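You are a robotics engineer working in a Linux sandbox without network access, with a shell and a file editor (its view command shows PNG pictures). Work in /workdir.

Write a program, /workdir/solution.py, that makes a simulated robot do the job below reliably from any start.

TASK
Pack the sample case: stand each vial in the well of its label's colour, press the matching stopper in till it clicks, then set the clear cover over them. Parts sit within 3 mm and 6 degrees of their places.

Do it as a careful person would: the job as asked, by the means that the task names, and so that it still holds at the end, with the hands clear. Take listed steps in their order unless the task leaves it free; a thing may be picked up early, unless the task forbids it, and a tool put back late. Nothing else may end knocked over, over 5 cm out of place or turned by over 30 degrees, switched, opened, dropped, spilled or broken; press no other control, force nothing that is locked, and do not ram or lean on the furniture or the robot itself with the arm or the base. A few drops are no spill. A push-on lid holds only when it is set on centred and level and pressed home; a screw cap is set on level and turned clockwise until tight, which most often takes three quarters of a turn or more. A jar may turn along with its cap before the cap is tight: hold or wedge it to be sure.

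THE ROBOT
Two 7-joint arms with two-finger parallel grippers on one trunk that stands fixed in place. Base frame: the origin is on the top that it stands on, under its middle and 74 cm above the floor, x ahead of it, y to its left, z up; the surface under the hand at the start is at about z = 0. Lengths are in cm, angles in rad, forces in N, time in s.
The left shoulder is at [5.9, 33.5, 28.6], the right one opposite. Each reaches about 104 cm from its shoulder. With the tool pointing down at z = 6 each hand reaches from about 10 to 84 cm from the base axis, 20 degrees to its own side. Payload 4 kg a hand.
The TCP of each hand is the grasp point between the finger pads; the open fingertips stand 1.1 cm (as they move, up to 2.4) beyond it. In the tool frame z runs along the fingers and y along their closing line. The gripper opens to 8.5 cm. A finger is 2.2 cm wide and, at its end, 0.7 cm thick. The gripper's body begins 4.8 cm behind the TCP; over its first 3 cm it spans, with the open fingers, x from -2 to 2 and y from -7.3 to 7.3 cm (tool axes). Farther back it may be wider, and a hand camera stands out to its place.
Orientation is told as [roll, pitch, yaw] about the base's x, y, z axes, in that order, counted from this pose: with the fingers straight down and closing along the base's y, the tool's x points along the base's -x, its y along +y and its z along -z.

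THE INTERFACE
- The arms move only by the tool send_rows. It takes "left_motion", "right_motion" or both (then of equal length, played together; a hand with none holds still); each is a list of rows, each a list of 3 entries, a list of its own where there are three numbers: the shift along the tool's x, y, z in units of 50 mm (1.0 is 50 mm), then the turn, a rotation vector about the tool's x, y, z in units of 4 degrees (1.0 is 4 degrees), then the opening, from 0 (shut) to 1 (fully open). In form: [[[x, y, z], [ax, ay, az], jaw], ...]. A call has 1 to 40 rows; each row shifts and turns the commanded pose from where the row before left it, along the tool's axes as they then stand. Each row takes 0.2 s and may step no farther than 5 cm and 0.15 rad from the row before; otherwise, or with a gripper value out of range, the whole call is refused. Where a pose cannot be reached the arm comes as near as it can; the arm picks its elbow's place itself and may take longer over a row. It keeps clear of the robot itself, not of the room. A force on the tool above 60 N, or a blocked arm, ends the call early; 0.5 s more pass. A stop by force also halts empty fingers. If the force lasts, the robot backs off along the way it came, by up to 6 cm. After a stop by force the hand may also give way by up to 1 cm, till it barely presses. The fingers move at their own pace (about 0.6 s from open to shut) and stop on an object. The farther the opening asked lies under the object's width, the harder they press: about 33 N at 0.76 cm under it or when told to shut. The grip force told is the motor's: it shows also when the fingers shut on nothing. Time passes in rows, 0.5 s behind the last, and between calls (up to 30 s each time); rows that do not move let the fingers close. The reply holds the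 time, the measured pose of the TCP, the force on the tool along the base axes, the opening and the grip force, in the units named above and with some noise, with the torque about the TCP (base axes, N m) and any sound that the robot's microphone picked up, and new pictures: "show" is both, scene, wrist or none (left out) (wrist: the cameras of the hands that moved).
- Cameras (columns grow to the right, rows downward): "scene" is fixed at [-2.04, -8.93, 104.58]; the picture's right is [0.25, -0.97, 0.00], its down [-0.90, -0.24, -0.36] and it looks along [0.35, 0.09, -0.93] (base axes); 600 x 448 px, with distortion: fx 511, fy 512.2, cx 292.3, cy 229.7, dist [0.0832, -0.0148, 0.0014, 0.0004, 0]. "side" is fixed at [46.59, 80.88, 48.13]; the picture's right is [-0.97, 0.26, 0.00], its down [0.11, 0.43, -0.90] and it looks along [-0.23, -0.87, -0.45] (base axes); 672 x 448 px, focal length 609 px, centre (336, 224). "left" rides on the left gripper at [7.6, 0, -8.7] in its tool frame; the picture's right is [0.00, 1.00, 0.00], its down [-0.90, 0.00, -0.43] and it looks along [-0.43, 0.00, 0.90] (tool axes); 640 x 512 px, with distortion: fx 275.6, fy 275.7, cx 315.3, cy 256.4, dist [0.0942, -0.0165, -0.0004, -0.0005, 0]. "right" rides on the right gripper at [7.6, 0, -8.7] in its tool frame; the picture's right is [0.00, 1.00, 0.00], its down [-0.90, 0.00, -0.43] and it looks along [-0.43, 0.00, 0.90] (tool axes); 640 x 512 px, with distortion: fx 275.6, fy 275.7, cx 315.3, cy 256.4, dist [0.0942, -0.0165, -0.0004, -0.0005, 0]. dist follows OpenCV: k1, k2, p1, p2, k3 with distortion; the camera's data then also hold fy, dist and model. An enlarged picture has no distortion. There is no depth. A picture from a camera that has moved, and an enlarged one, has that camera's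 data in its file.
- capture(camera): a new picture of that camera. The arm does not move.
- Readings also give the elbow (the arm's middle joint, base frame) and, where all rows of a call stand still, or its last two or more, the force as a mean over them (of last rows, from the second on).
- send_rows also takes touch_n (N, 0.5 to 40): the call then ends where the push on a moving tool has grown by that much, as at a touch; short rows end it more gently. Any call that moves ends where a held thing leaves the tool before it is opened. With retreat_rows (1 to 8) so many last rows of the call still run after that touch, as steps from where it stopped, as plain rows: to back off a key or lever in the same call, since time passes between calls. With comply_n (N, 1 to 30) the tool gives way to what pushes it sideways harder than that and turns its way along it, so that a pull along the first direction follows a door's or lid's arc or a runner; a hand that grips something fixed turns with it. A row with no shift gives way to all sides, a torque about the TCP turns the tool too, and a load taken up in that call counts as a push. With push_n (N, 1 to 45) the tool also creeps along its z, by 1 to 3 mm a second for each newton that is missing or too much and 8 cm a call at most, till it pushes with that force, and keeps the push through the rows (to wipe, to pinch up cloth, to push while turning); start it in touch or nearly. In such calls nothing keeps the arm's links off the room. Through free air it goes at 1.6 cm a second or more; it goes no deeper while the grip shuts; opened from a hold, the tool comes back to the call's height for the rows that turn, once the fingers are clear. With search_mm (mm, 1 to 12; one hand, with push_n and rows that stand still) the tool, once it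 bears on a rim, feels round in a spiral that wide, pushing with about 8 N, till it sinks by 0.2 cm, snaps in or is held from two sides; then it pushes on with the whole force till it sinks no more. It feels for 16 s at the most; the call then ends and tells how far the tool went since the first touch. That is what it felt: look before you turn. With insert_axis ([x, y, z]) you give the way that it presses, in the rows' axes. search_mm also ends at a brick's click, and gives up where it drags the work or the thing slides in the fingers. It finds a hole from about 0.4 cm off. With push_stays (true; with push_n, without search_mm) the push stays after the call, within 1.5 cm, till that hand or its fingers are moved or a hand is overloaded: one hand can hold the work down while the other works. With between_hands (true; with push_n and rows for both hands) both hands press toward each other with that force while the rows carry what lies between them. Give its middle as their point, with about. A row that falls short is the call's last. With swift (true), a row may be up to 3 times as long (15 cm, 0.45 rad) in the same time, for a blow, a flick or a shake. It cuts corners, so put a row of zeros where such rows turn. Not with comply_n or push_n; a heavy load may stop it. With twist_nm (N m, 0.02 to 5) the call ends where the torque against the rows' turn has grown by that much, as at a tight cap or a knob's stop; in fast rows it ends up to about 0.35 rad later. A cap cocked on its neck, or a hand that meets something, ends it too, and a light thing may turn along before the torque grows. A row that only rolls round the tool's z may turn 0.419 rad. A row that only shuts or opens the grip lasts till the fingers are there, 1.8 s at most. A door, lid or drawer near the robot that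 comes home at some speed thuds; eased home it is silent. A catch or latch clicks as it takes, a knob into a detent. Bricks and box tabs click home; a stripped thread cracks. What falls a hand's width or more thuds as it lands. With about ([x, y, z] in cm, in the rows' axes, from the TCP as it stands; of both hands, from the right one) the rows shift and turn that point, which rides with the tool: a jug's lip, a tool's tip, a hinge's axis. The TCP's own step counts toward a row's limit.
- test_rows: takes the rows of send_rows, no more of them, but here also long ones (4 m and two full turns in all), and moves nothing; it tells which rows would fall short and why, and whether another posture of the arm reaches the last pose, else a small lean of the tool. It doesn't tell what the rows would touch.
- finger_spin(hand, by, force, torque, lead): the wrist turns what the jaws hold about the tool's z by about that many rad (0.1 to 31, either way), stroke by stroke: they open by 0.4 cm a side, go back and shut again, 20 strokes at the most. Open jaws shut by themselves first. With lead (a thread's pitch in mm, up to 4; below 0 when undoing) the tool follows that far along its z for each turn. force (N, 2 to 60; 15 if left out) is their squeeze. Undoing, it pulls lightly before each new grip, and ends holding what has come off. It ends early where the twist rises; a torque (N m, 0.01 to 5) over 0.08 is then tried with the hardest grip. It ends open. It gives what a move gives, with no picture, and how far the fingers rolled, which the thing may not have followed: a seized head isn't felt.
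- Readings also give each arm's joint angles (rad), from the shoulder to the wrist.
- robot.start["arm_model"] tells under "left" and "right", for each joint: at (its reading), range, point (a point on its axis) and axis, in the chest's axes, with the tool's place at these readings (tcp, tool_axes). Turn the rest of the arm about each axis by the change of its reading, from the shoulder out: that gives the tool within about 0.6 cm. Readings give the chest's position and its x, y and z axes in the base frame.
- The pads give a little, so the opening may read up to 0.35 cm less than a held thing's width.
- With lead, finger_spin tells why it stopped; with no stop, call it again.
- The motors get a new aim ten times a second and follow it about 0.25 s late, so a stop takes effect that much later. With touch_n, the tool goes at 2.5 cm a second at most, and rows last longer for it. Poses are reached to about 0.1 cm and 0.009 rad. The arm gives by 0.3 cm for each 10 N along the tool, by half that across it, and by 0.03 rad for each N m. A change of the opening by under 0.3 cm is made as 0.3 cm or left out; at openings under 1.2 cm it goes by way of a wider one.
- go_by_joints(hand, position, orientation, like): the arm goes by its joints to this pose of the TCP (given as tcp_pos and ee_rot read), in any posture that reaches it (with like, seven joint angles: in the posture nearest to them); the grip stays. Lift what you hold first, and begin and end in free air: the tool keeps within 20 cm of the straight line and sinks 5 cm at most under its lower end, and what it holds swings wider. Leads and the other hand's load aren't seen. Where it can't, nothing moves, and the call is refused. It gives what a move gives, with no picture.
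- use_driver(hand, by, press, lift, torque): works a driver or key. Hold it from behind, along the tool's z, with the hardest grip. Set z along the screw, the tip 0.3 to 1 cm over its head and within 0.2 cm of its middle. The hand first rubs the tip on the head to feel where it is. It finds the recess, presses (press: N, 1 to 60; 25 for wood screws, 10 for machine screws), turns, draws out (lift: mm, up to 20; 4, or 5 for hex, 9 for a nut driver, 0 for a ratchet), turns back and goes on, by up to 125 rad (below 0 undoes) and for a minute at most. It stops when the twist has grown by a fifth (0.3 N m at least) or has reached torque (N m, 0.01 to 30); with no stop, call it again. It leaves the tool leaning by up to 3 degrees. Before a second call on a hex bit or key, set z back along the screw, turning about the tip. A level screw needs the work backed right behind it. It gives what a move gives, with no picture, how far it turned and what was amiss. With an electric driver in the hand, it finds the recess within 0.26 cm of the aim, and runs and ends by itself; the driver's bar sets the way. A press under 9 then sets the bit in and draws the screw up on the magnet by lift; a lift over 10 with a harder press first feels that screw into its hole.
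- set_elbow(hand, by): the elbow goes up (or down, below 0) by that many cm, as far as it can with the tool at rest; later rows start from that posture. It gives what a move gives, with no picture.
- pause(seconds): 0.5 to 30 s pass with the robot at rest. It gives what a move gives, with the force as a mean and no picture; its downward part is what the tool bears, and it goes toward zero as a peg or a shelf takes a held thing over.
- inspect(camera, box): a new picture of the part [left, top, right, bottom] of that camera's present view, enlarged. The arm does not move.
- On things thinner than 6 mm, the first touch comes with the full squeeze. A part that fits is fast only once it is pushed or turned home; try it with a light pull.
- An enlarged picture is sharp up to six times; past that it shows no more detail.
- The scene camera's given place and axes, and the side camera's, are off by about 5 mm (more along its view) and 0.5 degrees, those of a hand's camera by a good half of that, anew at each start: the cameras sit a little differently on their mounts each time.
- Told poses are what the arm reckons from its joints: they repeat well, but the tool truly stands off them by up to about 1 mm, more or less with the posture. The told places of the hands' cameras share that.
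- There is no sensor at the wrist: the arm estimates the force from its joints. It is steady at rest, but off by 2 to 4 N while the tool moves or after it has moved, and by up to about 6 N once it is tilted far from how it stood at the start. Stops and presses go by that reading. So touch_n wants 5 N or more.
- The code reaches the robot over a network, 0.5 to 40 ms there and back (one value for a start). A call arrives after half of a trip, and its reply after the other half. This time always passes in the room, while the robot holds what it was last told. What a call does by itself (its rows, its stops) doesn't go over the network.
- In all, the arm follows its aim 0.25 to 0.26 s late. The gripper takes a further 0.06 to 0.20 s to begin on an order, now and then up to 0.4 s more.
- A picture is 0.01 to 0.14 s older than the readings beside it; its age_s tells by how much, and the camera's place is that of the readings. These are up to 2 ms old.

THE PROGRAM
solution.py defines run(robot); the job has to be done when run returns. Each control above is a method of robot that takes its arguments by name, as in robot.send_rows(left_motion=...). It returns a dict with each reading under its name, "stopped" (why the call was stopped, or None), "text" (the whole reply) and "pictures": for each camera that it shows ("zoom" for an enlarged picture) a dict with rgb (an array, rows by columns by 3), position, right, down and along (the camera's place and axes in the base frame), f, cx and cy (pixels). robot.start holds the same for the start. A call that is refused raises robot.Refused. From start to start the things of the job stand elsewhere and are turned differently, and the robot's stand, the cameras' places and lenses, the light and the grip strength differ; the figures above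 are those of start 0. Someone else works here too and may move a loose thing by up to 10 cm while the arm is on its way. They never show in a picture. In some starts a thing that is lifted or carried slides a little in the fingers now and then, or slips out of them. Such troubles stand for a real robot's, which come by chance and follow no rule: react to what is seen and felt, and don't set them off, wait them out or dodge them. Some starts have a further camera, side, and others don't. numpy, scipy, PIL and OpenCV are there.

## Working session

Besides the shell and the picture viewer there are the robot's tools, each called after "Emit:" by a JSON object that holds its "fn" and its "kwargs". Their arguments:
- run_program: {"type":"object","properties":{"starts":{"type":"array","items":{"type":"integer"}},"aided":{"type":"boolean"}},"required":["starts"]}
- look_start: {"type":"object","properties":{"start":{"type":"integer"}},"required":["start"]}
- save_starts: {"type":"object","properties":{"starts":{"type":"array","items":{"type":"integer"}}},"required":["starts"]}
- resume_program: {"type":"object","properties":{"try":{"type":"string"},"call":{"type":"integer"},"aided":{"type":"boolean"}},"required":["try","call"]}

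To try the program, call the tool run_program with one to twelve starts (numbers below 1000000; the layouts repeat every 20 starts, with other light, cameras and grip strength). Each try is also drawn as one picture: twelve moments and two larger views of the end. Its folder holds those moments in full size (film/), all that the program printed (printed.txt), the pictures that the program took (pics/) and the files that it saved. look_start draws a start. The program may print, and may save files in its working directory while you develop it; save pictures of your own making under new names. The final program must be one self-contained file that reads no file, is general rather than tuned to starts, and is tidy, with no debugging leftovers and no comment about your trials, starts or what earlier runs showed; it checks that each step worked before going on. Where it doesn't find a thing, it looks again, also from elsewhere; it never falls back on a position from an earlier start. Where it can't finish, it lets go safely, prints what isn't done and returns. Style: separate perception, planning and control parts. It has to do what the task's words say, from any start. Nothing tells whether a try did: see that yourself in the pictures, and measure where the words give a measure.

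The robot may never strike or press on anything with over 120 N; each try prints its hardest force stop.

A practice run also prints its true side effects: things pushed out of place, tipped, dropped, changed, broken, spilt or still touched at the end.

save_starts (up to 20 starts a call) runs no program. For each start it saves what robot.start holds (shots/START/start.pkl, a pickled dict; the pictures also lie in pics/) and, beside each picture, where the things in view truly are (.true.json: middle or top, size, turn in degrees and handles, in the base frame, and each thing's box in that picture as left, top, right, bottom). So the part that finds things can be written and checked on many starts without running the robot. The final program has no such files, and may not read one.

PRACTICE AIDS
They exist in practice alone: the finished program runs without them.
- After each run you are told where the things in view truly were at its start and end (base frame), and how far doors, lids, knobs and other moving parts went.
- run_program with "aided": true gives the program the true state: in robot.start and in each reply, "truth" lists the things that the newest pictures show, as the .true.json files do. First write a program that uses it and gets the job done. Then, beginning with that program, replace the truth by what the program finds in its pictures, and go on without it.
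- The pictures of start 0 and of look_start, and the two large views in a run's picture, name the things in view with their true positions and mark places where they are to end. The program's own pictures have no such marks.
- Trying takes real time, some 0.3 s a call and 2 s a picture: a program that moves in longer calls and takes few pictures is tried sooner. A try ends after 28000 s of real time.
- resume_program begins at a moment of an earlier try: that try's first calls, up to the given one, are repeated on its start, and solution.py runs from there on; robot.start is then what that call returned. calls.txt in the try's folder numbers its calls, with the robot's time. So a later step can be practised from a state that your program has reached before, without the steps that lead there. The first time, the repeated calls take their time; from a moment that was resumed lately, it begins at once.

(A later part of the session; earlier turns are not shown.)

View /workdir/view/scene0.png

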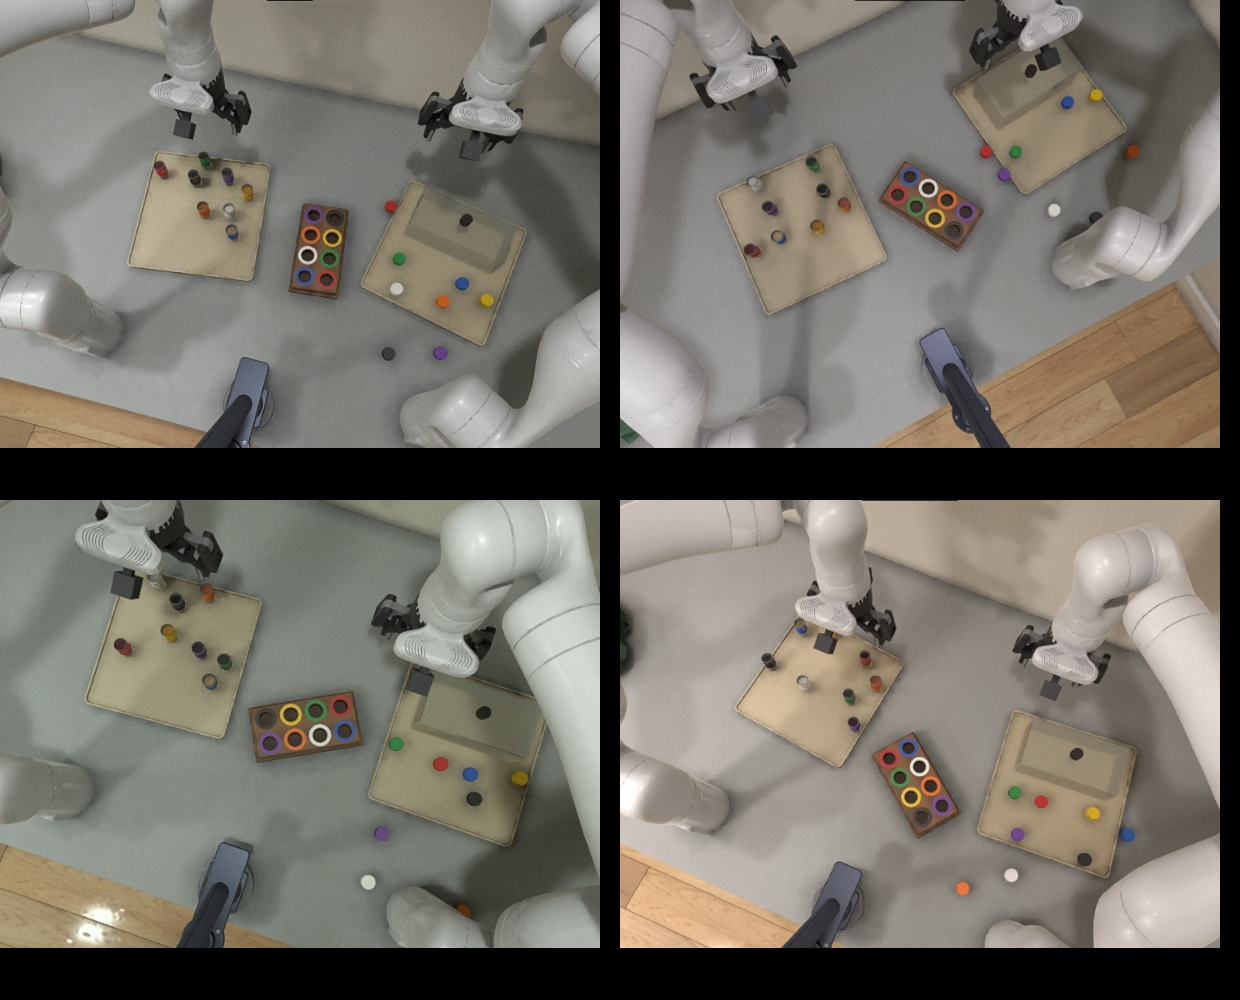

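View /workdir/view/scene1.png

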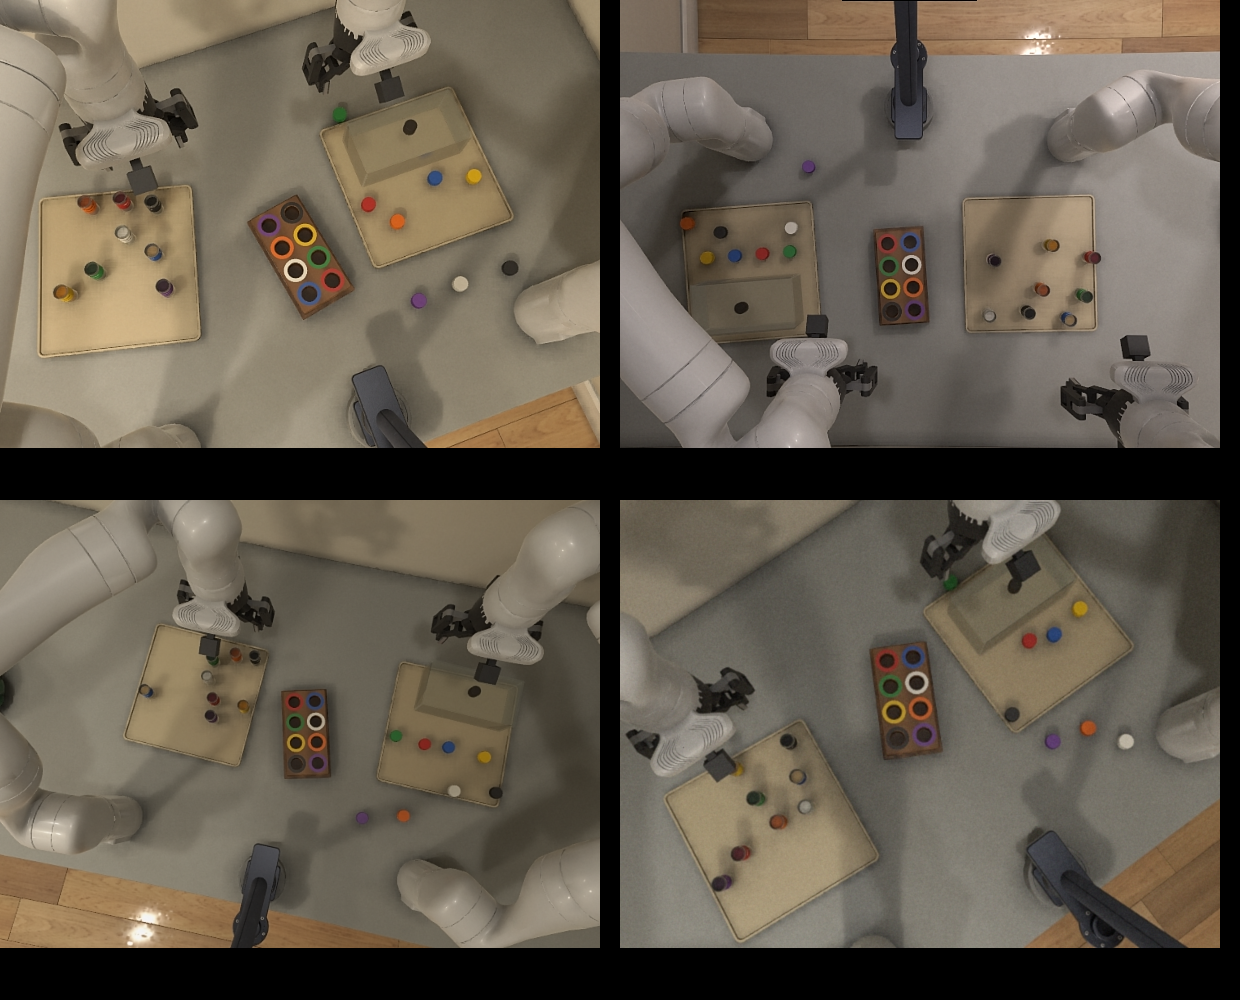

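View /workdir/view/scene2.png

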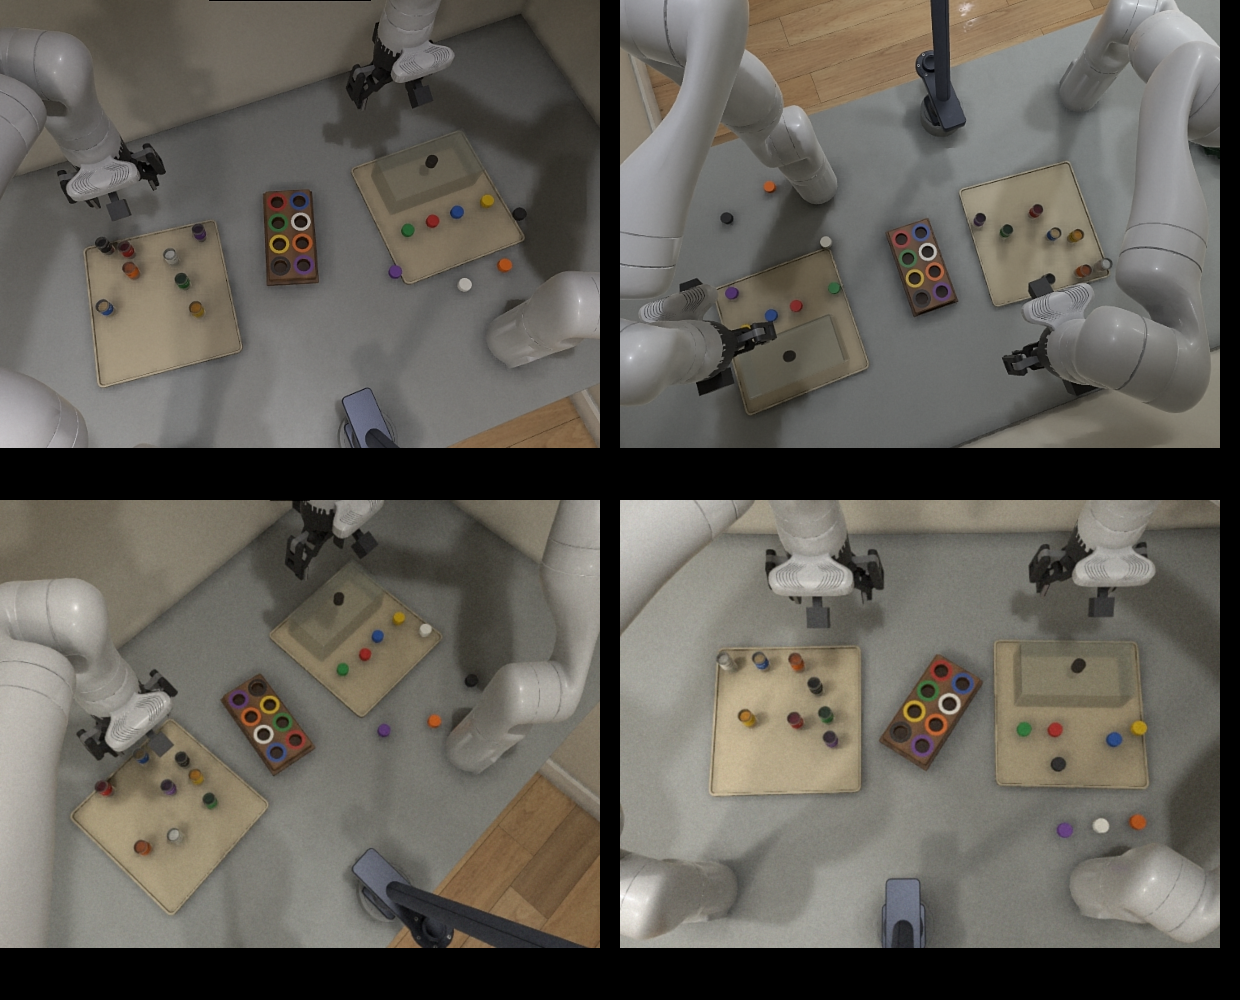

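View /workdir/view/scene3.png

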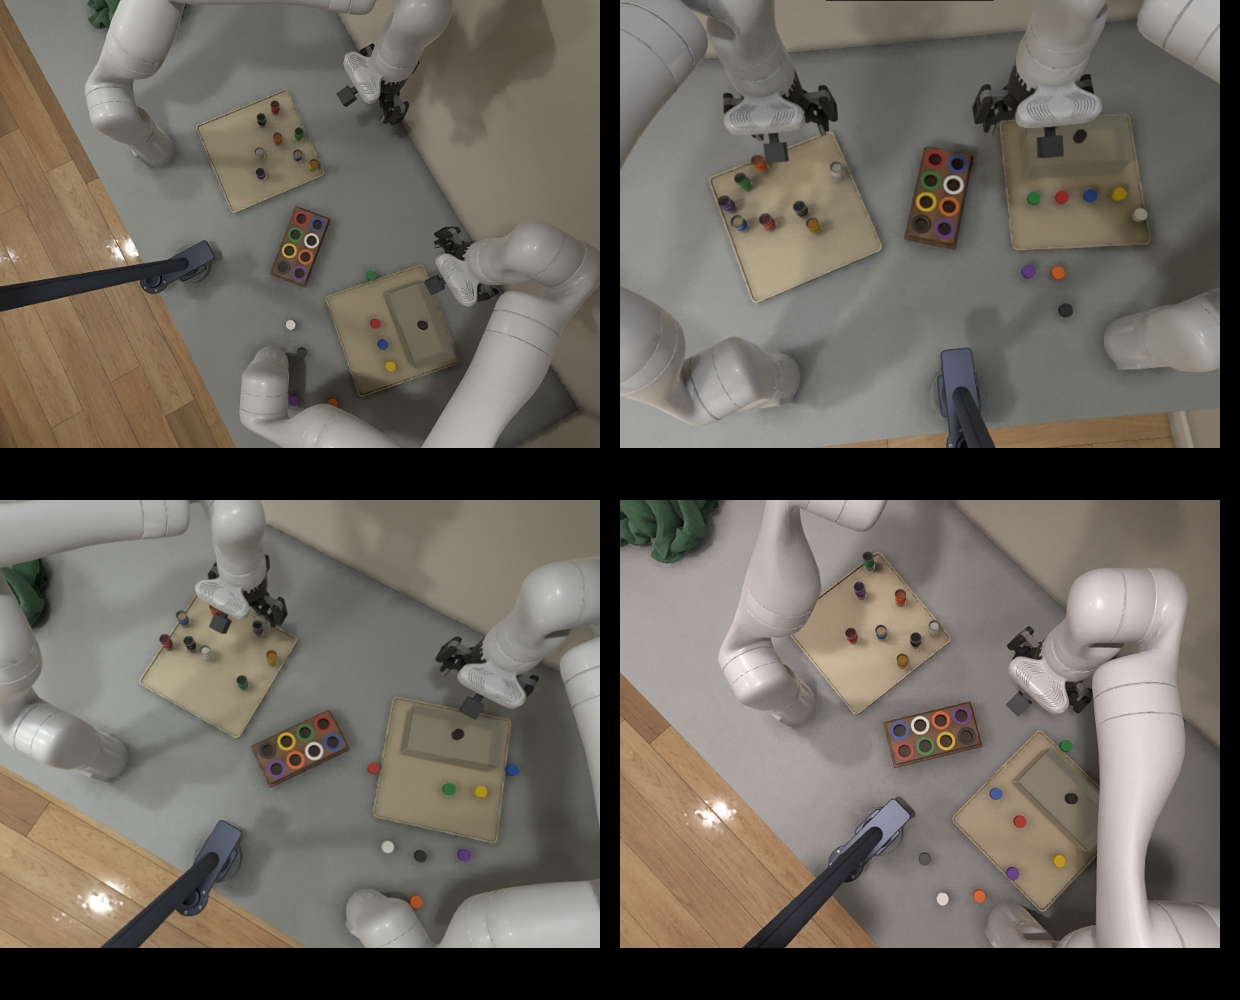

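View /workdir/view/scene4.png

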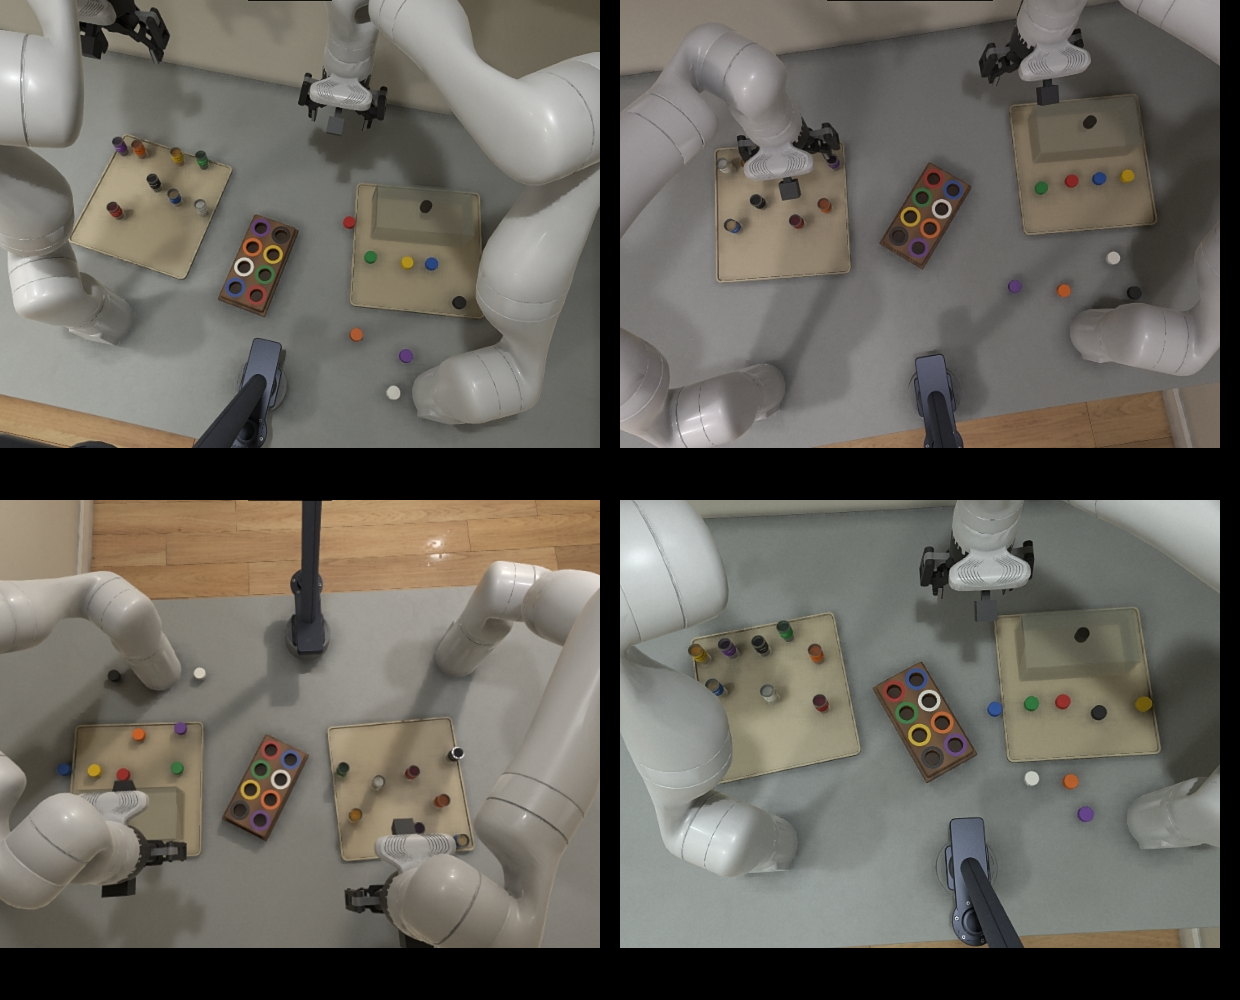

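```bash
mkdir -p /workdir/dev; cd /workdir; cat > dev/base.py <<'EOF'
import numpy as np, pickle, time, os
from scipy.spatial.transform import Rotation as Rot
DOWN = np.diag([-1.0, 1.0, -1.0])
def rpy2R(rpy): return Rot.from_euler('xyz', rpy).as_matrix() @ DOWN
def yawR(yaw): return rpy2R([0,0,yaw])
class Dev:
    def __init__(s, robot):
        s.r = robot; s.last = robot.start; s.jaw = {'left':1.0,'right':1.0}; s.log=[]
    def pose(s, h): return np.array(s.last[h+'_tcp_pos'],float), rpy2R(s.last[h+'_ee_rot'])
    def rows(s, h, p, R, jaw=None, step=4.0, astep=0.14, start=None):
        p0,R0 = start or s.pose(h)
        if jaw is None: jaw = s.jaw[h]
        rv = Rot.from_matrix(R0.T@R).as_rotvec()
        n = max(1,int(np.ceil(np.linalg.norm(p-p0)/step)), int(np.ceil(np.linalg.norm(rv)/astep)))
        out=[]; Rc=R0
        for i in range(n):
            out.append([list(Rc.T@(p-p0)/n/5.0), list(rv/n/np.radians(4)), jaw])
            Rc = Rc@Rot.from_rotvec(rv/n).as_matrix()
        return [[[float(v) for v in a],[float(v) for v in b],float(c)] for a,b,c in out]
    def move(s, h, p, R=None, jaw=None, step=4.0, still=0, **kw):
        p=np.array(p,float)
        if R is None: R = s.pose(h)[1]
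        if jaw is not None: s.jaw[h]=jaw
        rows = s.rows(h,p,R,step=step)+[[[0,0,0],[0,0,0],s.jaw[h]]]*still
        while rows:
            s.last = s.r.send_rows(**{h+'_motion':rows[:40]}, **kw)
            rows=rows[40:]
            if s.last['stopped']: break
        return s.last
    def keep(s, tag, reply):
        s.log.append((tag,reply)); return reply
    def save(s, name='log.pkl'):
        pickle.dump(s.log, open(name,'wb'))
EOF
cat dev/base.py > solution.py; cat >> solution.py <<'EOF'
def run(robot):
    d=Dev(robot)
    print(os.getcwd())
    def z(cam,box,tag):
        r=d.keep(tag,robot.inspect(camera=cam,box=box))
        p=r['pictures']['zoom']; print(tag,{k:(v if k!='rgb' else v.shape) for k,v in p.items()}, list(r.keys()))
        return r
    r=z('side',[200,200,360,290],'side case'); print(r['text'])
    z('side',[230,150,340,215],'side stoppers')
    z('side',[140,130,260,235],'side cover')
    z('side',[180,325,290,440],'side vials')
    r=d.move('right',[33.8,-6,18],yawR(0),show='wrist'); d.keep('r case',r); print(r['text'])
    z('right',[200,110,440,400],'right case')
    r=d.move('left',[40,22,14],yawR(0),show='wrist'); d.keep('l vials',r); print(r['text'])
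    r=d.move('right',[36,-25,18],yawR(0))
    r=d.move('right',[31,-27,7],yawR(0),show='wrist'); d.keep('r stoppers',r); print(r['text'])
    r=d.move('right',[31,-27,18],yawR(0))
    r=d.move('right',[44.8,-33.4,16],yawR(0),show='wrist'); d.keep('r cover',r); print(r['text'])
    for p in ([16.1,-24.2,1.5],[18.8,-33.9,1.5],[25,-33,1.5]):
        t=robot.test_rows(right_motion=d.rows('right',np.array(p),yawR(0)))
        print(p,t)
    d.save()
EOF
```

```text
(no output)
```

Emit:
{"fn": "run_program", "kwargs": {"starts": [0], "aided": true}}

```text
start 0: the program ran to its end; ended at 9 s after 14 calls; force stops 0; side effects: none; picture: runs/002_start0/film.png
truly, at the start (base frame, cm): sample case middle [33.8, -6.0, 1.6], turned -174.0 degrees; black vial middle [42.1, 24.4, 3.2], turned 72.0 degrees; yellow vial middle [41.8, 12.2, 3.2], turned 24.0 degrees; green vial middle [47.0, 23.6, 3.2], turned 104.0 degrees; red vial middle [42.3, 32.2, 3.2], turned -86.0 degrees; purple vial middle [44.4, 17.5, 3.2], turned 176.0 degrees; orange vial middle [35.4, 20.2, 3.2], turned 179.0 degrees; white vial middle [36.4, 14.7, 3.2], turned -95.0 degrees; blue vial middle [31.9, 12.7, 3.2], turned 98.0 degrees; case cover middle [44.8, -33.4, 5.0], turned -103.0 degrees; black stopper middle [16.1, -24.2, 1.0], turned 129.0 degrees; yellow stopper middle [31.5, -41.2, 1.4], turned -140.0 degrees; green stopper middle [35.8, -22.7, 1.4], turned -12.0 degrees; red stopper middle [47.4, -18.9, 1.0], turned 73.0 degrees; purple stopper middle [18.8, -33.9, 1.0], turned 26.0 degrees; orange stopper middle [29.0, -32.9, 1.4], turned 39.0 degrees
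truly, at the end (base frame, cm): sample case middle [33.8, -6.0, 1.6], turned -174.0 degrees; black vial middle [42.1, 24.4, 3.2], turned 72.0 degrees; yellow vial middle [41.8, 12.2, 3.2], turned 24.0 degrees; green vial middle [47.0, 23.6, 3.2], turned 104.0 degrees; red vial middle [42.3, 32.2, 3.2], turned -86.0 degrees; purple vial middle [44.4, 17.5, 3.2], turned 176.0 degrees; orange vial middle [35.4, 20.2, 3.2], turned 179.0 degrees; white vial middle [36.4, 14.7, 3.2], turned -95.0 degrees; blue vial middle [31.9, 12.7, 3.2], turned 98.0 degrees; case cover middle [44.8, -33.4, 5.0], turned -103.0 degrees; black stopper middle [16.1, -24.2, 1.0], turned 129.0 degrees; yellow stopper middle [31.5, -41.2, 1.4], turned -140.0 degrees; green stopper middle [35.8, -22.7, 1.4], turned -12.0 degrees; red stopper middle [47.4, -18.9, 1.0], turned 73.0 degrees; purple stopper middle [18.8, -33.9, 1.0], turned 26.0 degrees; orange stopper middle [29.0, -32.9, 1.4], turned 39.0 degrees
no clear posture reaches the last pose from here; it does with the tool turned by [-0.192, 0.192, 0.0] rad about the base axes)', 'right hand would fall short': 'row 6, 7 (row 6: joint 4 at its end (1 is at the shoulder); short by 1.0 cm and 0.0 rad; no clear posture reaches the last pose from here; it does with the tool turned by [-0.192, 0.192, 0.0] rad about the base axes)', 'truth': [{'name': 'sample case', 'centre': [33.8, -6.0, 1.6], 'size': [20.0, 10.4, 3.2], 'yaw': -174.0, 'tilt': 0, 'foot_top_z': [0.0, 3.2]}, {'name': 'black vial', 'centre': [42.1, 24.4, 3.2], 'size': [2.4, 2.4, 5.5], 'yaw': 72.0, 'tilt': 0, 'foot_top_z': [0.4, 5.9]}, {'name': 'yellow vial', 'centre': [41.8, 12.2, 3.2], 'size': [2.4, 2.4, 5.5], 'yaw': 24.0, 'tilt': 0, 'foot_top_z': [0.4, 5.9]}, {'name': 'green vial',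 'centre': [47.0, 23.6, 3.2], 'size': [2.4, 2.4, 5.5], 'yaw': 104.0, 'tilt': 0, 'foot_top_z': [0.4, 5.9]}, {'name': 'red vial', 'centre': [42.3, 32.2, 3.2], 'size': [2.4, 2.4, 5.5], 'yaw': -86.0, 'tilt': 0, 'foot_top_z': [0.4, 5.9]}, {'name': 'purple vial', 'centre': [44.4, 17.5, 3.2], 'size': [2.4, 2.4, 5.5], 'yaw': 176.0, 'tilt': 0, 'foot_top_z': [0.4, 5.9]}, {'name': 'orange vial', 'centre': [35.4, 20.2, 3.2], 'size': [2.4, 2.4, 5.5], 'yaw': 179.0, 'tilt': 0, 'foot_top_z': [0.4, 5.9]}, {'name': 'white vial', 'centre': [36.4, 14.7, 3.2], 'size': [2.4, 2.4, 5.5], 'yaw': -95.0, 'tilt': 0, 'foot_top_z': [0.4, 5.9]}, {'name': 'blue vial', 'centre': [31.9, 12.7, 3.2], 'size': [2.4, 2.4, 5.5], 'yaw': 98.0, 'tilt': 0, 'foot_top_z': [0.4, 5.9]}, {'name': 'case cover', 'centre': [44.8, -33.4, 5.0], 'size': [19.8, 10.2, 9.2], 'yaw': -103.0, 'tilt': 0, 'foot_top_z': [0.4, 9.6]}, {'name': 'black stopper', 'centre': [16.1, -24.2, 1.0], 'size': [2.6, 2.6, 2.0], 'yaw': 129.0, 'tilt': 0, 'foot_top_z': [0.0, 2.0]}, {'name': 'yellow stopper', 'centre': [31.5, -41.2, 1.4], 'size': [2.6, 2.6, 2.0], 'yaw': -140.0, 'tilt': 0, 'foot_top_z': [0.4, 2.4]}, {'name': 'green stopper', 'centre': [35.8, -22.7, 1.4], 'size': [2.6, 2.6, 2.0], 'yaw': -12.0, 'tilt': 0, 'foot_top_z': [0.4, 2.4]}, {'name': 'red stopper', 'centre': [47.4, -18.9, 1.0], 'size': [2.6, 2.6, 2.0], 'yaw': 73.0, 'tilt': 0, 'foot_top_z': [0.0, 2.0]}, {'name': 'purple stopper', 'centre': [18.8, -33.9, 1.0], 'size': [2.6, 2.6, 2.0], 'yaw': 26.0, 'tilt': 0, 'foot_top_z': [0.0, 2.0]}, {'name': 'orange stopper', 'centre': [29.0, -32.9, 1.4], 'size': [2.6, 2.6, 2.0], 'yaw': 39.0, 'tilt': 0, 'foot_top_z': [0.4, 2.4]}], 'pictures': {}}
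```

```bash
cd /workdir; ls -R runs/002_start0; cut -c1-900 runs/002_start0/printed.txt; cat runs/002_start0/calls.txt | cut -c1-200
```

```text
runs/002_start0:
calls.txt
film
film.png
log.pkl
pics
printed.txt
solution.py

runs/002_start0/film:
00_0s.png
01_0s.png
02_0s.png
03_6s.png
04_6s.png
05_6s.png
06_6s.png
07_6s.png
08_6s.png
09_9s.png
10_9s.png
11_9s.png

runs/002_start0/pics:
000_left.json
000_left.png
000_right.json
000_right.png
000_scene.json
000_scene.png
000_side.json
000_side.png
001_zoom.json
001_zoom.png
002_zoom.json
002_zoom.png
003_zoom.json
003_zoom.png
004_zoom.json
004_zoom.png
005_right.json
005_right.png
006_zoom.json
006_zoom.png
007_left.json
007_left.png
009_right.json
009_right.png
012_right.json
012_right.png
/workdir/runs/002_start0
side case {'position': array([46.59, 80.88, 48.13]), 'right': array([-0.9667,  0.2557,  0.    ]), 'down': array([ 0.1139,  0.4304, -0.8954]), 'along': array([-0.229 , -0.8656, -0.4452]), 'f': 2556.9, 'cx': 571.2, 'cy': 135.8, 'age_s': 0.037, 'rgb': (448, 672, 3)} ['stopped', 'text', '4.20 times; it has an f, cx and cy of its own', 'truth', 'pictures']
4.20 times; it has an f, cx and cy of its own
side stoppers {'position': array([46.59, 80.88, 48.13]), 'right': array([-0.9667,  0.2557,  0.    ]), 'down': array([ 0.1139,  0.4304, -0.8954]), 'along': array([-0.229 , -0.8656, -0.4452]), 'f': 3719.1, 'cx': 647.6, 'cy': 477.5, 'age_s': 0.047, 'rgb': (448, 672, 3)} ['stopped', 'text', '6.11 times; it has an f, cx and cy of its own', 'truth', 'pictures']
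side cover {'position': array([46.59, 80.88, 48.13]), 'right': array([-0.9667,  0.2557,  0.    ]), 'down': array([ 0.1139,  0.4304, -0.8954]), 'along': array([-0.229 , -0.8656, -0.4452]), 'f': 2597.5, 'cx': 916.3, 'cy': 401.1, 'age_s': 0.024, 'rgb': (448, 672, 3)} ['stopped', 'text', '4.27 times; it has an f, cx and cy of its own', 'truth', 'pictures']
side vials {'position': array([46.59, 80.88, 48.13]), 'right': array([-0.9667,  0.2557,  0.    ]), 'down': array([ 0.1139,  0.4304, -0.8954]), 'along': array([-0.229 , -0.8656, -0.4452]), 'f': 2371.6, 'cx': 729.5, 'cy': -393.5, 'age_s': 0.034, 'rgb': (448, 672, 3)} ['stopped', 'text', '3.90 times; it has an f, cx and cy of its own', 'truth', 'pictures']
clock: 2.1
left_tcp_pos: [42.69, 17.03, 27.96]
left_ee_rot: [-0.002, 0.0, 0.0]
left_force: [0.0, 0.3, -0.3]
left_ft_torque: [-0.07, 0.07, 0.04]
left_opening: 8.52
left_grasp_force: 0.0
left_joint angles: [-0.119, 0.326, -0.707, 1.642, 0.22, 1.253, 2.512]
left_elbow: [18.91, 35.29, 68.6]
right_tcp_pos: [33.76, -5.99, 17.99]
right_ee_rot: [-0.002, 0.0, 0.0]
right_force: [-0.6, -0.1, 0.6]
right_ft_torque: [0.09, -0.13, 0.0]
right_opening: 8.52
right_grasp_force: 0.2
right_joint angles: [0.021, 0.6, -1.124, 1.871, 0.62, 1.075, 1.751]
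right_elbow: [29.29, -33.39, 63.61]
right joints allow a turn about the tool's z of: [6.283, -1.92]
chest position: [0.0, 0.01, 28.57]
chest axes: [[1.0, 0.0, 0.0], [0.0, 1.0, 0.0], [0.0, 0.0, 1.0]]
right case {'position': array([26.1 , -5.93, 26.75]), 'right': array([-0.0012,  1.    , -0.0017]), 'down': array([0.902 , 0.0019, 0.4318]), 'along': array([ 0.4318, -0.001 , -0.902 ]), 'f': 498.3, 'cx': 311.7, 'cy': 258.1, 'age_s': 0.032, 'rgb': (512, 640, 3)} ['stopped', 'text', '1.81 times; it has an f, cx and cy of its own', 'truth', 'pictures']
clock: 3.5
left_tcp_pos: [40.0, 21.97, 14.02]
left_ee_rot: [-0.002, 0.001, 0.0]
left_force: [-2.7, 1.9, 2.1]
left_ft_torque: [-0.25, -0.47, -0.07]
left_opening: 8.52
left_grasp_force: 0.0
left_joint angles: [-0.168, 0.431, -0.63, 2.03, 0.351, 0.787, 2.47]
left_elbow: [22.88, 36.52, 67.0]
right_tcp_pos: [33.75, -6.0, 17.99]
right_ee_rot: [0.002, 0.0, 0.0]
right_force: [-0.6, 0.0, 0.6]
right_ft_torque: [0.06, -0.13, -0.01]
right_opening: 8.52
right_grasp_force: 0.0
right_joint angles: [0.017, 0.6, -1.124, 1.871, 0.62, 1.072, 1.751]
right_elbow: [29.29, -33.49, 63.6]
left joints allow a turn about the tool's z of: [1.571, -6.283]
chest position: [0.0, 0.01, 28.57]
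chest axes: [[1.0, 0.0, 0.0], [0.0, 1.0, 0.0], [0.0, 0.0, 1.0]]
clock: 6.4
left_tcp_pos: [40.0, 21.97, 14.04]
left_ee_rot: [-0.002, 0.0, 0.0]
left_force: [-2.5, 2.0, 1.8]
left_ft_torque: [-0.23, -0.4, -0.01]
left_opening: 8.52
left_grasp_force: 0.0
left_joint angles: [-0.166, 0.429, -0.63, 2.032, 0.353, 0.787, 2.47]
left_elbow: [22.88, 36.52, 67.0]
right_tcp_pos: [30.92, -27.02, 6.96]
right_ee_rot: [-0.007, -0.002, -0.001]
right_force: [0.7, -1.1, -0.5]
right_ft_torque: [0.33, 0.1, 0.21]
right_opening: 8.52
right_grasp_force: 0.0
right_joint angles: [-0.48, 0.607, -0.988, 2.412, 0.995, 0.614, 1.824]
right_elbow: [26.5, -44.58, 63.4]
right joints allow a turn about the tool's z of: [6.283, -1.571]
chest position: [0.0, 0.01, 28.57]
chest axes: [[1.0, 0.0, 0.0], [0.0, 1.0, 0.0], [0.0, 0.0, 1.0]]
clock: 8.8
left_tcp_pos: [40.0, 21.96, 14.04]
left_ee_rot: [-0.002, 0.0, 0.0]
left_force: [-2.5, 2.0, 2.0]
left_ft_torque: [-0.22, -0.46, -0.03]
left_opening: 8.52
left_grasp_force: 0.0
left_joint angles: [-0.166, 0.429, -0.63, 2.032, 0.353, 0.787, 2.468]
left_elbow: [22.88, 36.52, 67.0]
right_tcp_pos: [44.82, -33.33, 15.93]
right_ee_rot: [0.009, 0.004, 0.005]
right_force: [0.0, -0.3, 0.6]
right_ft_torque: [0.09, -0.12, 0.14]
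right_opening: 8.52
right_grasp_force: 0.1
right_joint angles: [-0.789, 0.712, -1.216, 1.894, 0.749, 1.094, 2.419]
right_elbow: [24.4, -52.89, 60.81]
right joints allow a turn about the tool's z of: [6.283, -1.047]
chest position: [0.0, 0.01, 28.57]
chest axes: [[1.0, 0.0, 0.0], [0.0, 1.0, 0.0], [0.0, 0.0, 1.0]]
[16.1, -24.2, 1.5] {'stopped': None, 'text': 'right hand would fall short: row 6, 7, 8, 9 (row 6: joint 4 at its end (1 is at the shoulder); short by 1.3 cm and 0.0 rad; no clear posture reaches the last pose from here; it does with the tool turned by [-0.524, 0.0, 0.0] rad about the base axes)', 'right hand would fall short': 'row 6, 7, 8, 9 (row 6: joint 4 at its end (1 is at the shoulder); short by 1.3 cm and 0.0 rad; no clear posture reaches the last pose from here; it does with the tool turned by [-0.524, 0.0, 0.0] rad about the base axes)', 'truth': [{'name': 'sample case', 'centre': [33.8, -6.0, 1.6], 'size': [20.0, 10.4, 3.2], 'yaw': -174.0, 'tilt': 0, 'foot_top_z': [0.0, 3.2]}, {'name': 'black vial', 'centre': [42.1, 24.4, 3.2], 'size': [2.4, 2.4, 5.5], 'yaw': 72.0, 'tilt': 0, 'foot_top_z': [0.4, 5.9]}, {'name': 'yellow vial', 'centre': [41.8, 12.2, 3.2], 'size': [2.4, 2.4, 5.5]
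[18.8, -33.9, 1.5] {'stopped': None, 'text': 'right hand would fall short: row 6, 7, 8 (row 6: joint 4 at its end (1 is at the shoulder); short by 2.7 cm and 0.0 rad; no clear posture reaches the last pose from here; it does with the tool turned by [-0.367, 0.367, 0.0] rad about the base axes)', 'right hand would fall short': 'row 6, 7, 8 (row 6: joint 4 at its end (1 is at the shoulder); short by 2.7 cm and 0.0 rad; no clear posture reaches the last pose from here; it does with the tool turned by [-0.367, 0.367, 0.0] rad about the base axes)', 'truth': [{'name': 'sample case', 'centre': [33.8, -6.0, 1.6], 'size': [20.0, 10.4, 3.2], 'yaw': -174.0, 'tilt': 0, 'foot_top_z': [0.0, 3.2]}, {'name': 'black vial', 'centre': [42.1, 24.4, 3.2], 'size': [2.4, 2.4, 5.5], 'yaw': 72.0, 'tilt': 0, 'foot_top_z': [0.4, 5.9]}, {'name': 'yellow vial', 'centre': [41.8, 12.2, 3.2], 'size': [2.4, 2.4, 5.5], 
[25, -33, 1.5] {'stopped': None, 'text': 'right hand would fall short: row 6, 7 (row 6: joint 4 at its end (1 is at the shoulder); short by 1.0 cm and 0.0 rad; no clear posture reaches the last pose from here; it does with the tool turned by [-0.192, 0.192, 0.0] rad about the base axes)', 'right hand would fall short': 'row 6, 7 (row 6: joint 4 at its end (1 is at the shoulder); short by 1.0 cm and 0.0 rad; no clear posture reaches the last pose from here; it does with the tool turned by [-0.192, 0.192, 0.0] rad about the base axes)', 'truth': [{'name': 'sample case', 'centre': [33.8, -6.0, 1.6], 'size': [20.0, 10.4, 3.2], 'yaw': -174.0, 'tilt': 0, 'foot_top_z': [0.0, 3.2]}, {'name': 'black vial', 'centre': [42.1, 24.4, 3.2], 'size': [2.4, 2.4, 5.5], 'yaw': 72.0, 'tilt': 0, 'foot_top_z': [0.4, 5.9]}, {'name': 'yellow vial', 'centre': [41.8, 12.2, 3.2], 'size': [2.4, 2.4, 5.5], 'yaw': 24.
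1 0.0 s inspect
2 0.1 s inspect
3 0.1 s inspect
4 0.1 s inspect
5 2.1 s send_rows
6 2.1 s inspect
7 3.5 s send_rows
8 5.0 s send_rows
9 6.4 s send_rows
10 7.5 s send_rows
11 8.8 s send_rows
12 8.8 s test_rows
13 8.8 s test_rows
14 8.8 s test_rows
```

```bash
cd /workdir; cat > dev/mont.py <<'EOF'
import sys
from PIL import Image, ImageDraw
def mont(files, out, cols=2, scale=1.0):
    ims=[Image.open(f).convert('RGB') for f in files]
    ims=[i.resize((int(i.width*scale),int(i.height*scale)),Image.LANCZOS) for i in ims]
    w=max(i.width for i in ims); h=max(i.height for i in ims)
    rows=(len(ims)+cols-1)//cols
    M=Image.new('RGB',(w*cols,h*rows))
    for k,(i,f) in enumerate(zip(ims,files)):
        ImageDraw.Draw(i).text((3,3),f.split('/')[-1],fill=(255,255,0))
        M.paste(i,((k%cols)*w,(k//cols)*h))
    M.save(out)
if __name__=='__main__':
    mont(sys.argv[4:],sys.argv[1],int(sys.argv[2]),float(sys.argv[3]))
EOF
P=runs/002_start0/pics; python3 dev/mont.py view/a.png 2 1 $P/001_zoom.png $P/002_zoom.png $P/003_zoom.png $P/004_zoom.png;  python3 dev/mont.py view/b.png 2 1 $P/006_zoom.png $P/007_left.png $P/009_right.png $P/012_right.png
```

```text
(no output)
```

View /workdir/view/a.png

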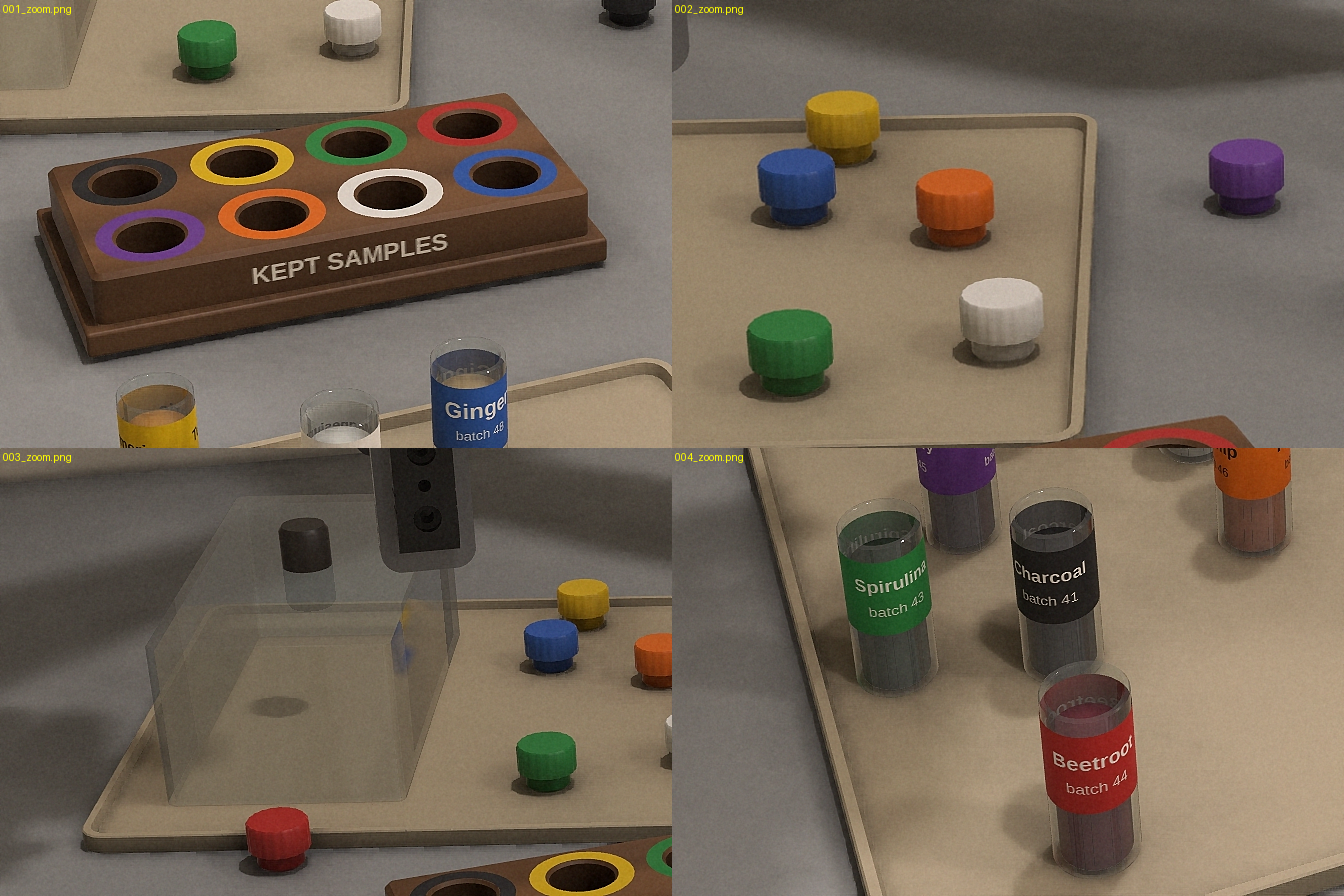

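View /workdir/view/b.png

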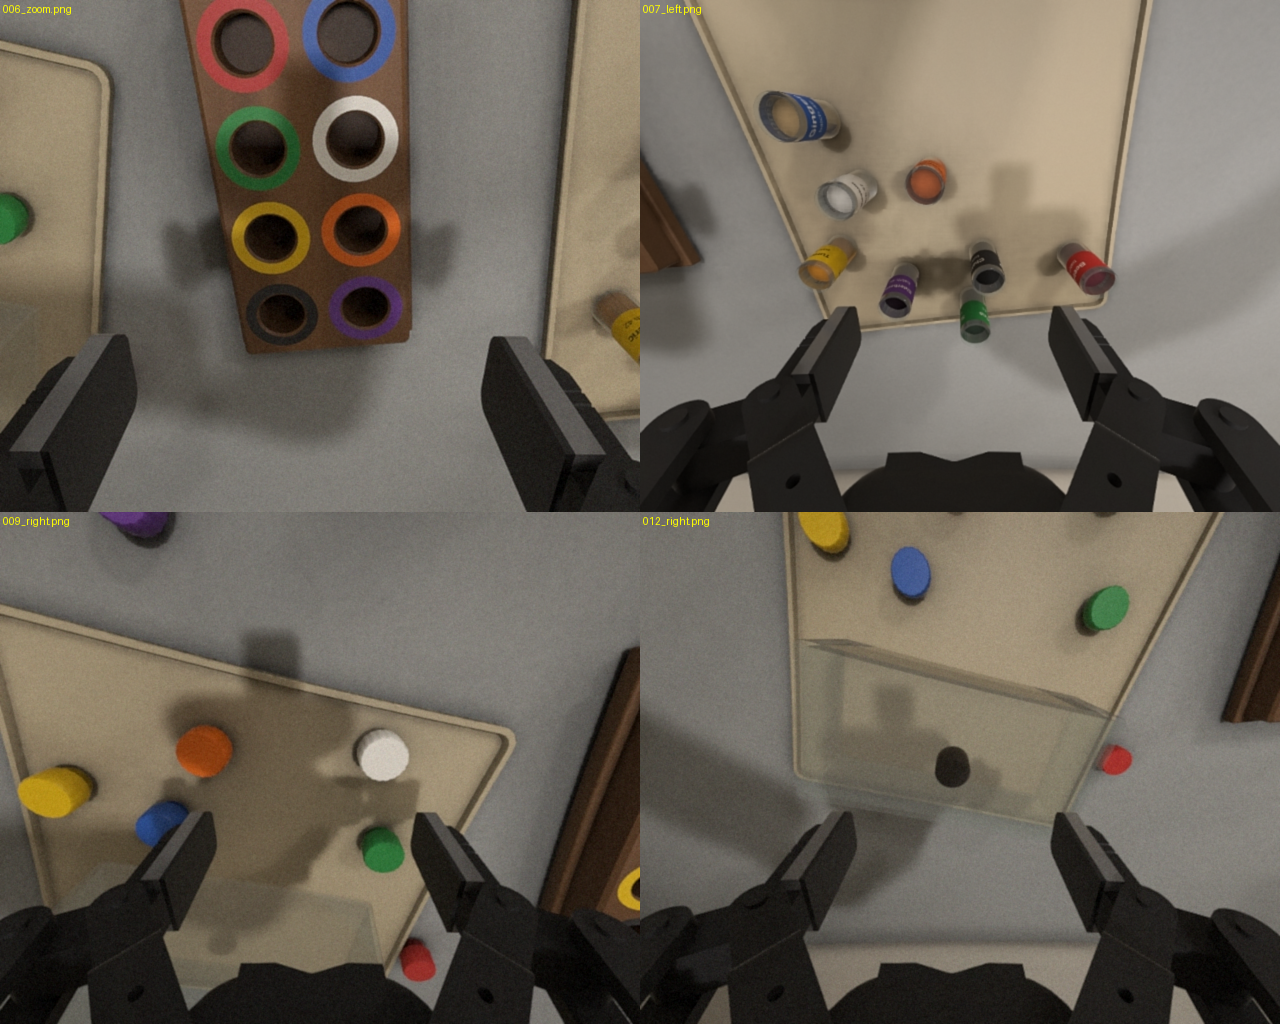

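```bash
cd /workdir; cat > dev/cam.py <<'EOF'
import numpy as np, json, cv2
from PIL import Image
class Cam:
    def __init__(s,d,rgb=None):
        s.p=np.array(d['position'],float); s.R=np.array([d['right'],d['down'],d['along']],float)
        s.K=np.array([[d['f'],0,d['cx']],[0,d.get('fy',d['f']),d['cy']],[0,0,1.]])
        s.dist=np.array(d.get('dist',np.zeros(5)),float); s.rgb=d.get('rgb',rgb)
    def proj(s,P):
        P=np.asarray(P,float); q=(P.reshape(-1,3)-s.p)@s.R.T
        return cv2.projectPoints(q,np.zeros(3),np.zeros(3),s.K,s.dist)[0].reshape(P.shape[:-1]+(2,))
    def ray(s,uv):
        uv=np.asarray(uv,float); n=cv2.undistortPoints(uv.reshape(-1,1,2),s.K,s.dist).reshape(-1,2)
        return (np.c_[n,np.ones(len(n))]@s.R).reshape(uv.shape[:-1]+(3,))
    def plane(s,uv,z):
        d=s.ray(uv); return s.p+d*((z-s.p[2])/d[...,2:3])
    def top(s,c,z,half,res,yaw=0):
        g=np.arange(-half[0],half[0]+1e-6,res); h=np.arange(-half[1],half[1]+1e-6,res)
        A,B=np.meshgrid(g,-h); co,si=np.cos(yaw),np.sin(yaw)
        P=np.stack([c[0]+co*A-si*B,c[1]+si*A+co*B,np.full(A.shape,z)],-1)
        uv=s.proj(P).astype(np.float32)
        return cv2.remap(s.rgb,uv[...,0],uv[...,1],cv2.INTER_CUBIC)
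def load(path):
    return Cam(json.load(open(path+'.json')),np.array(Image.open(path+'.png').convert('RGB')))
EOF
cat > dev/m1.py <<'EOF'
import sys; sys.path.insert(0,'dev')
from cam import *
c=load('runs/002_start0/pics/005_right')
im=c.top([33.8,-6],3.2,(11,6),0.02,np.radians(-174))
for x in range(0,im.shape[1],50): cv2.line(im,(x,0),(x,8),(255,255,255),1)
for y in range(0,im.shape[0],50): cv2.line(im,(0,y),(8,y),(255,255,255),1)
Image.fromarray(im).save('view/a.png')
c=load('runs/002_start0/pics/001_zoom')
# case corners as seen from the side
for name,uv,z in [('top near-left',(92,282),3.2),('top near-right',(589,187),3.2),('top far-left',(50,168),3.2),('top far-right',(507,94),3.2),('foot nl',(90,361),0),('foot nr',(607,261),0)]:
    print(name,c.plane(np.array(uv),z))
EOF
python3 dev/m1.py
```

```text
top near-left [42.85060042  0.42269222  3.2       ]
top near-right [23.94221449 -2.08639613  3.2       ]
top far-left [43.58667654 -8.91598585  3.2       ]
top far-right [ 25.03196713 -10.85126601   3.2       ]
foot nl [43.18837708  0.44508741  0.        ]
foot nr [23.26941928 -1.88291704  0.        ]
```

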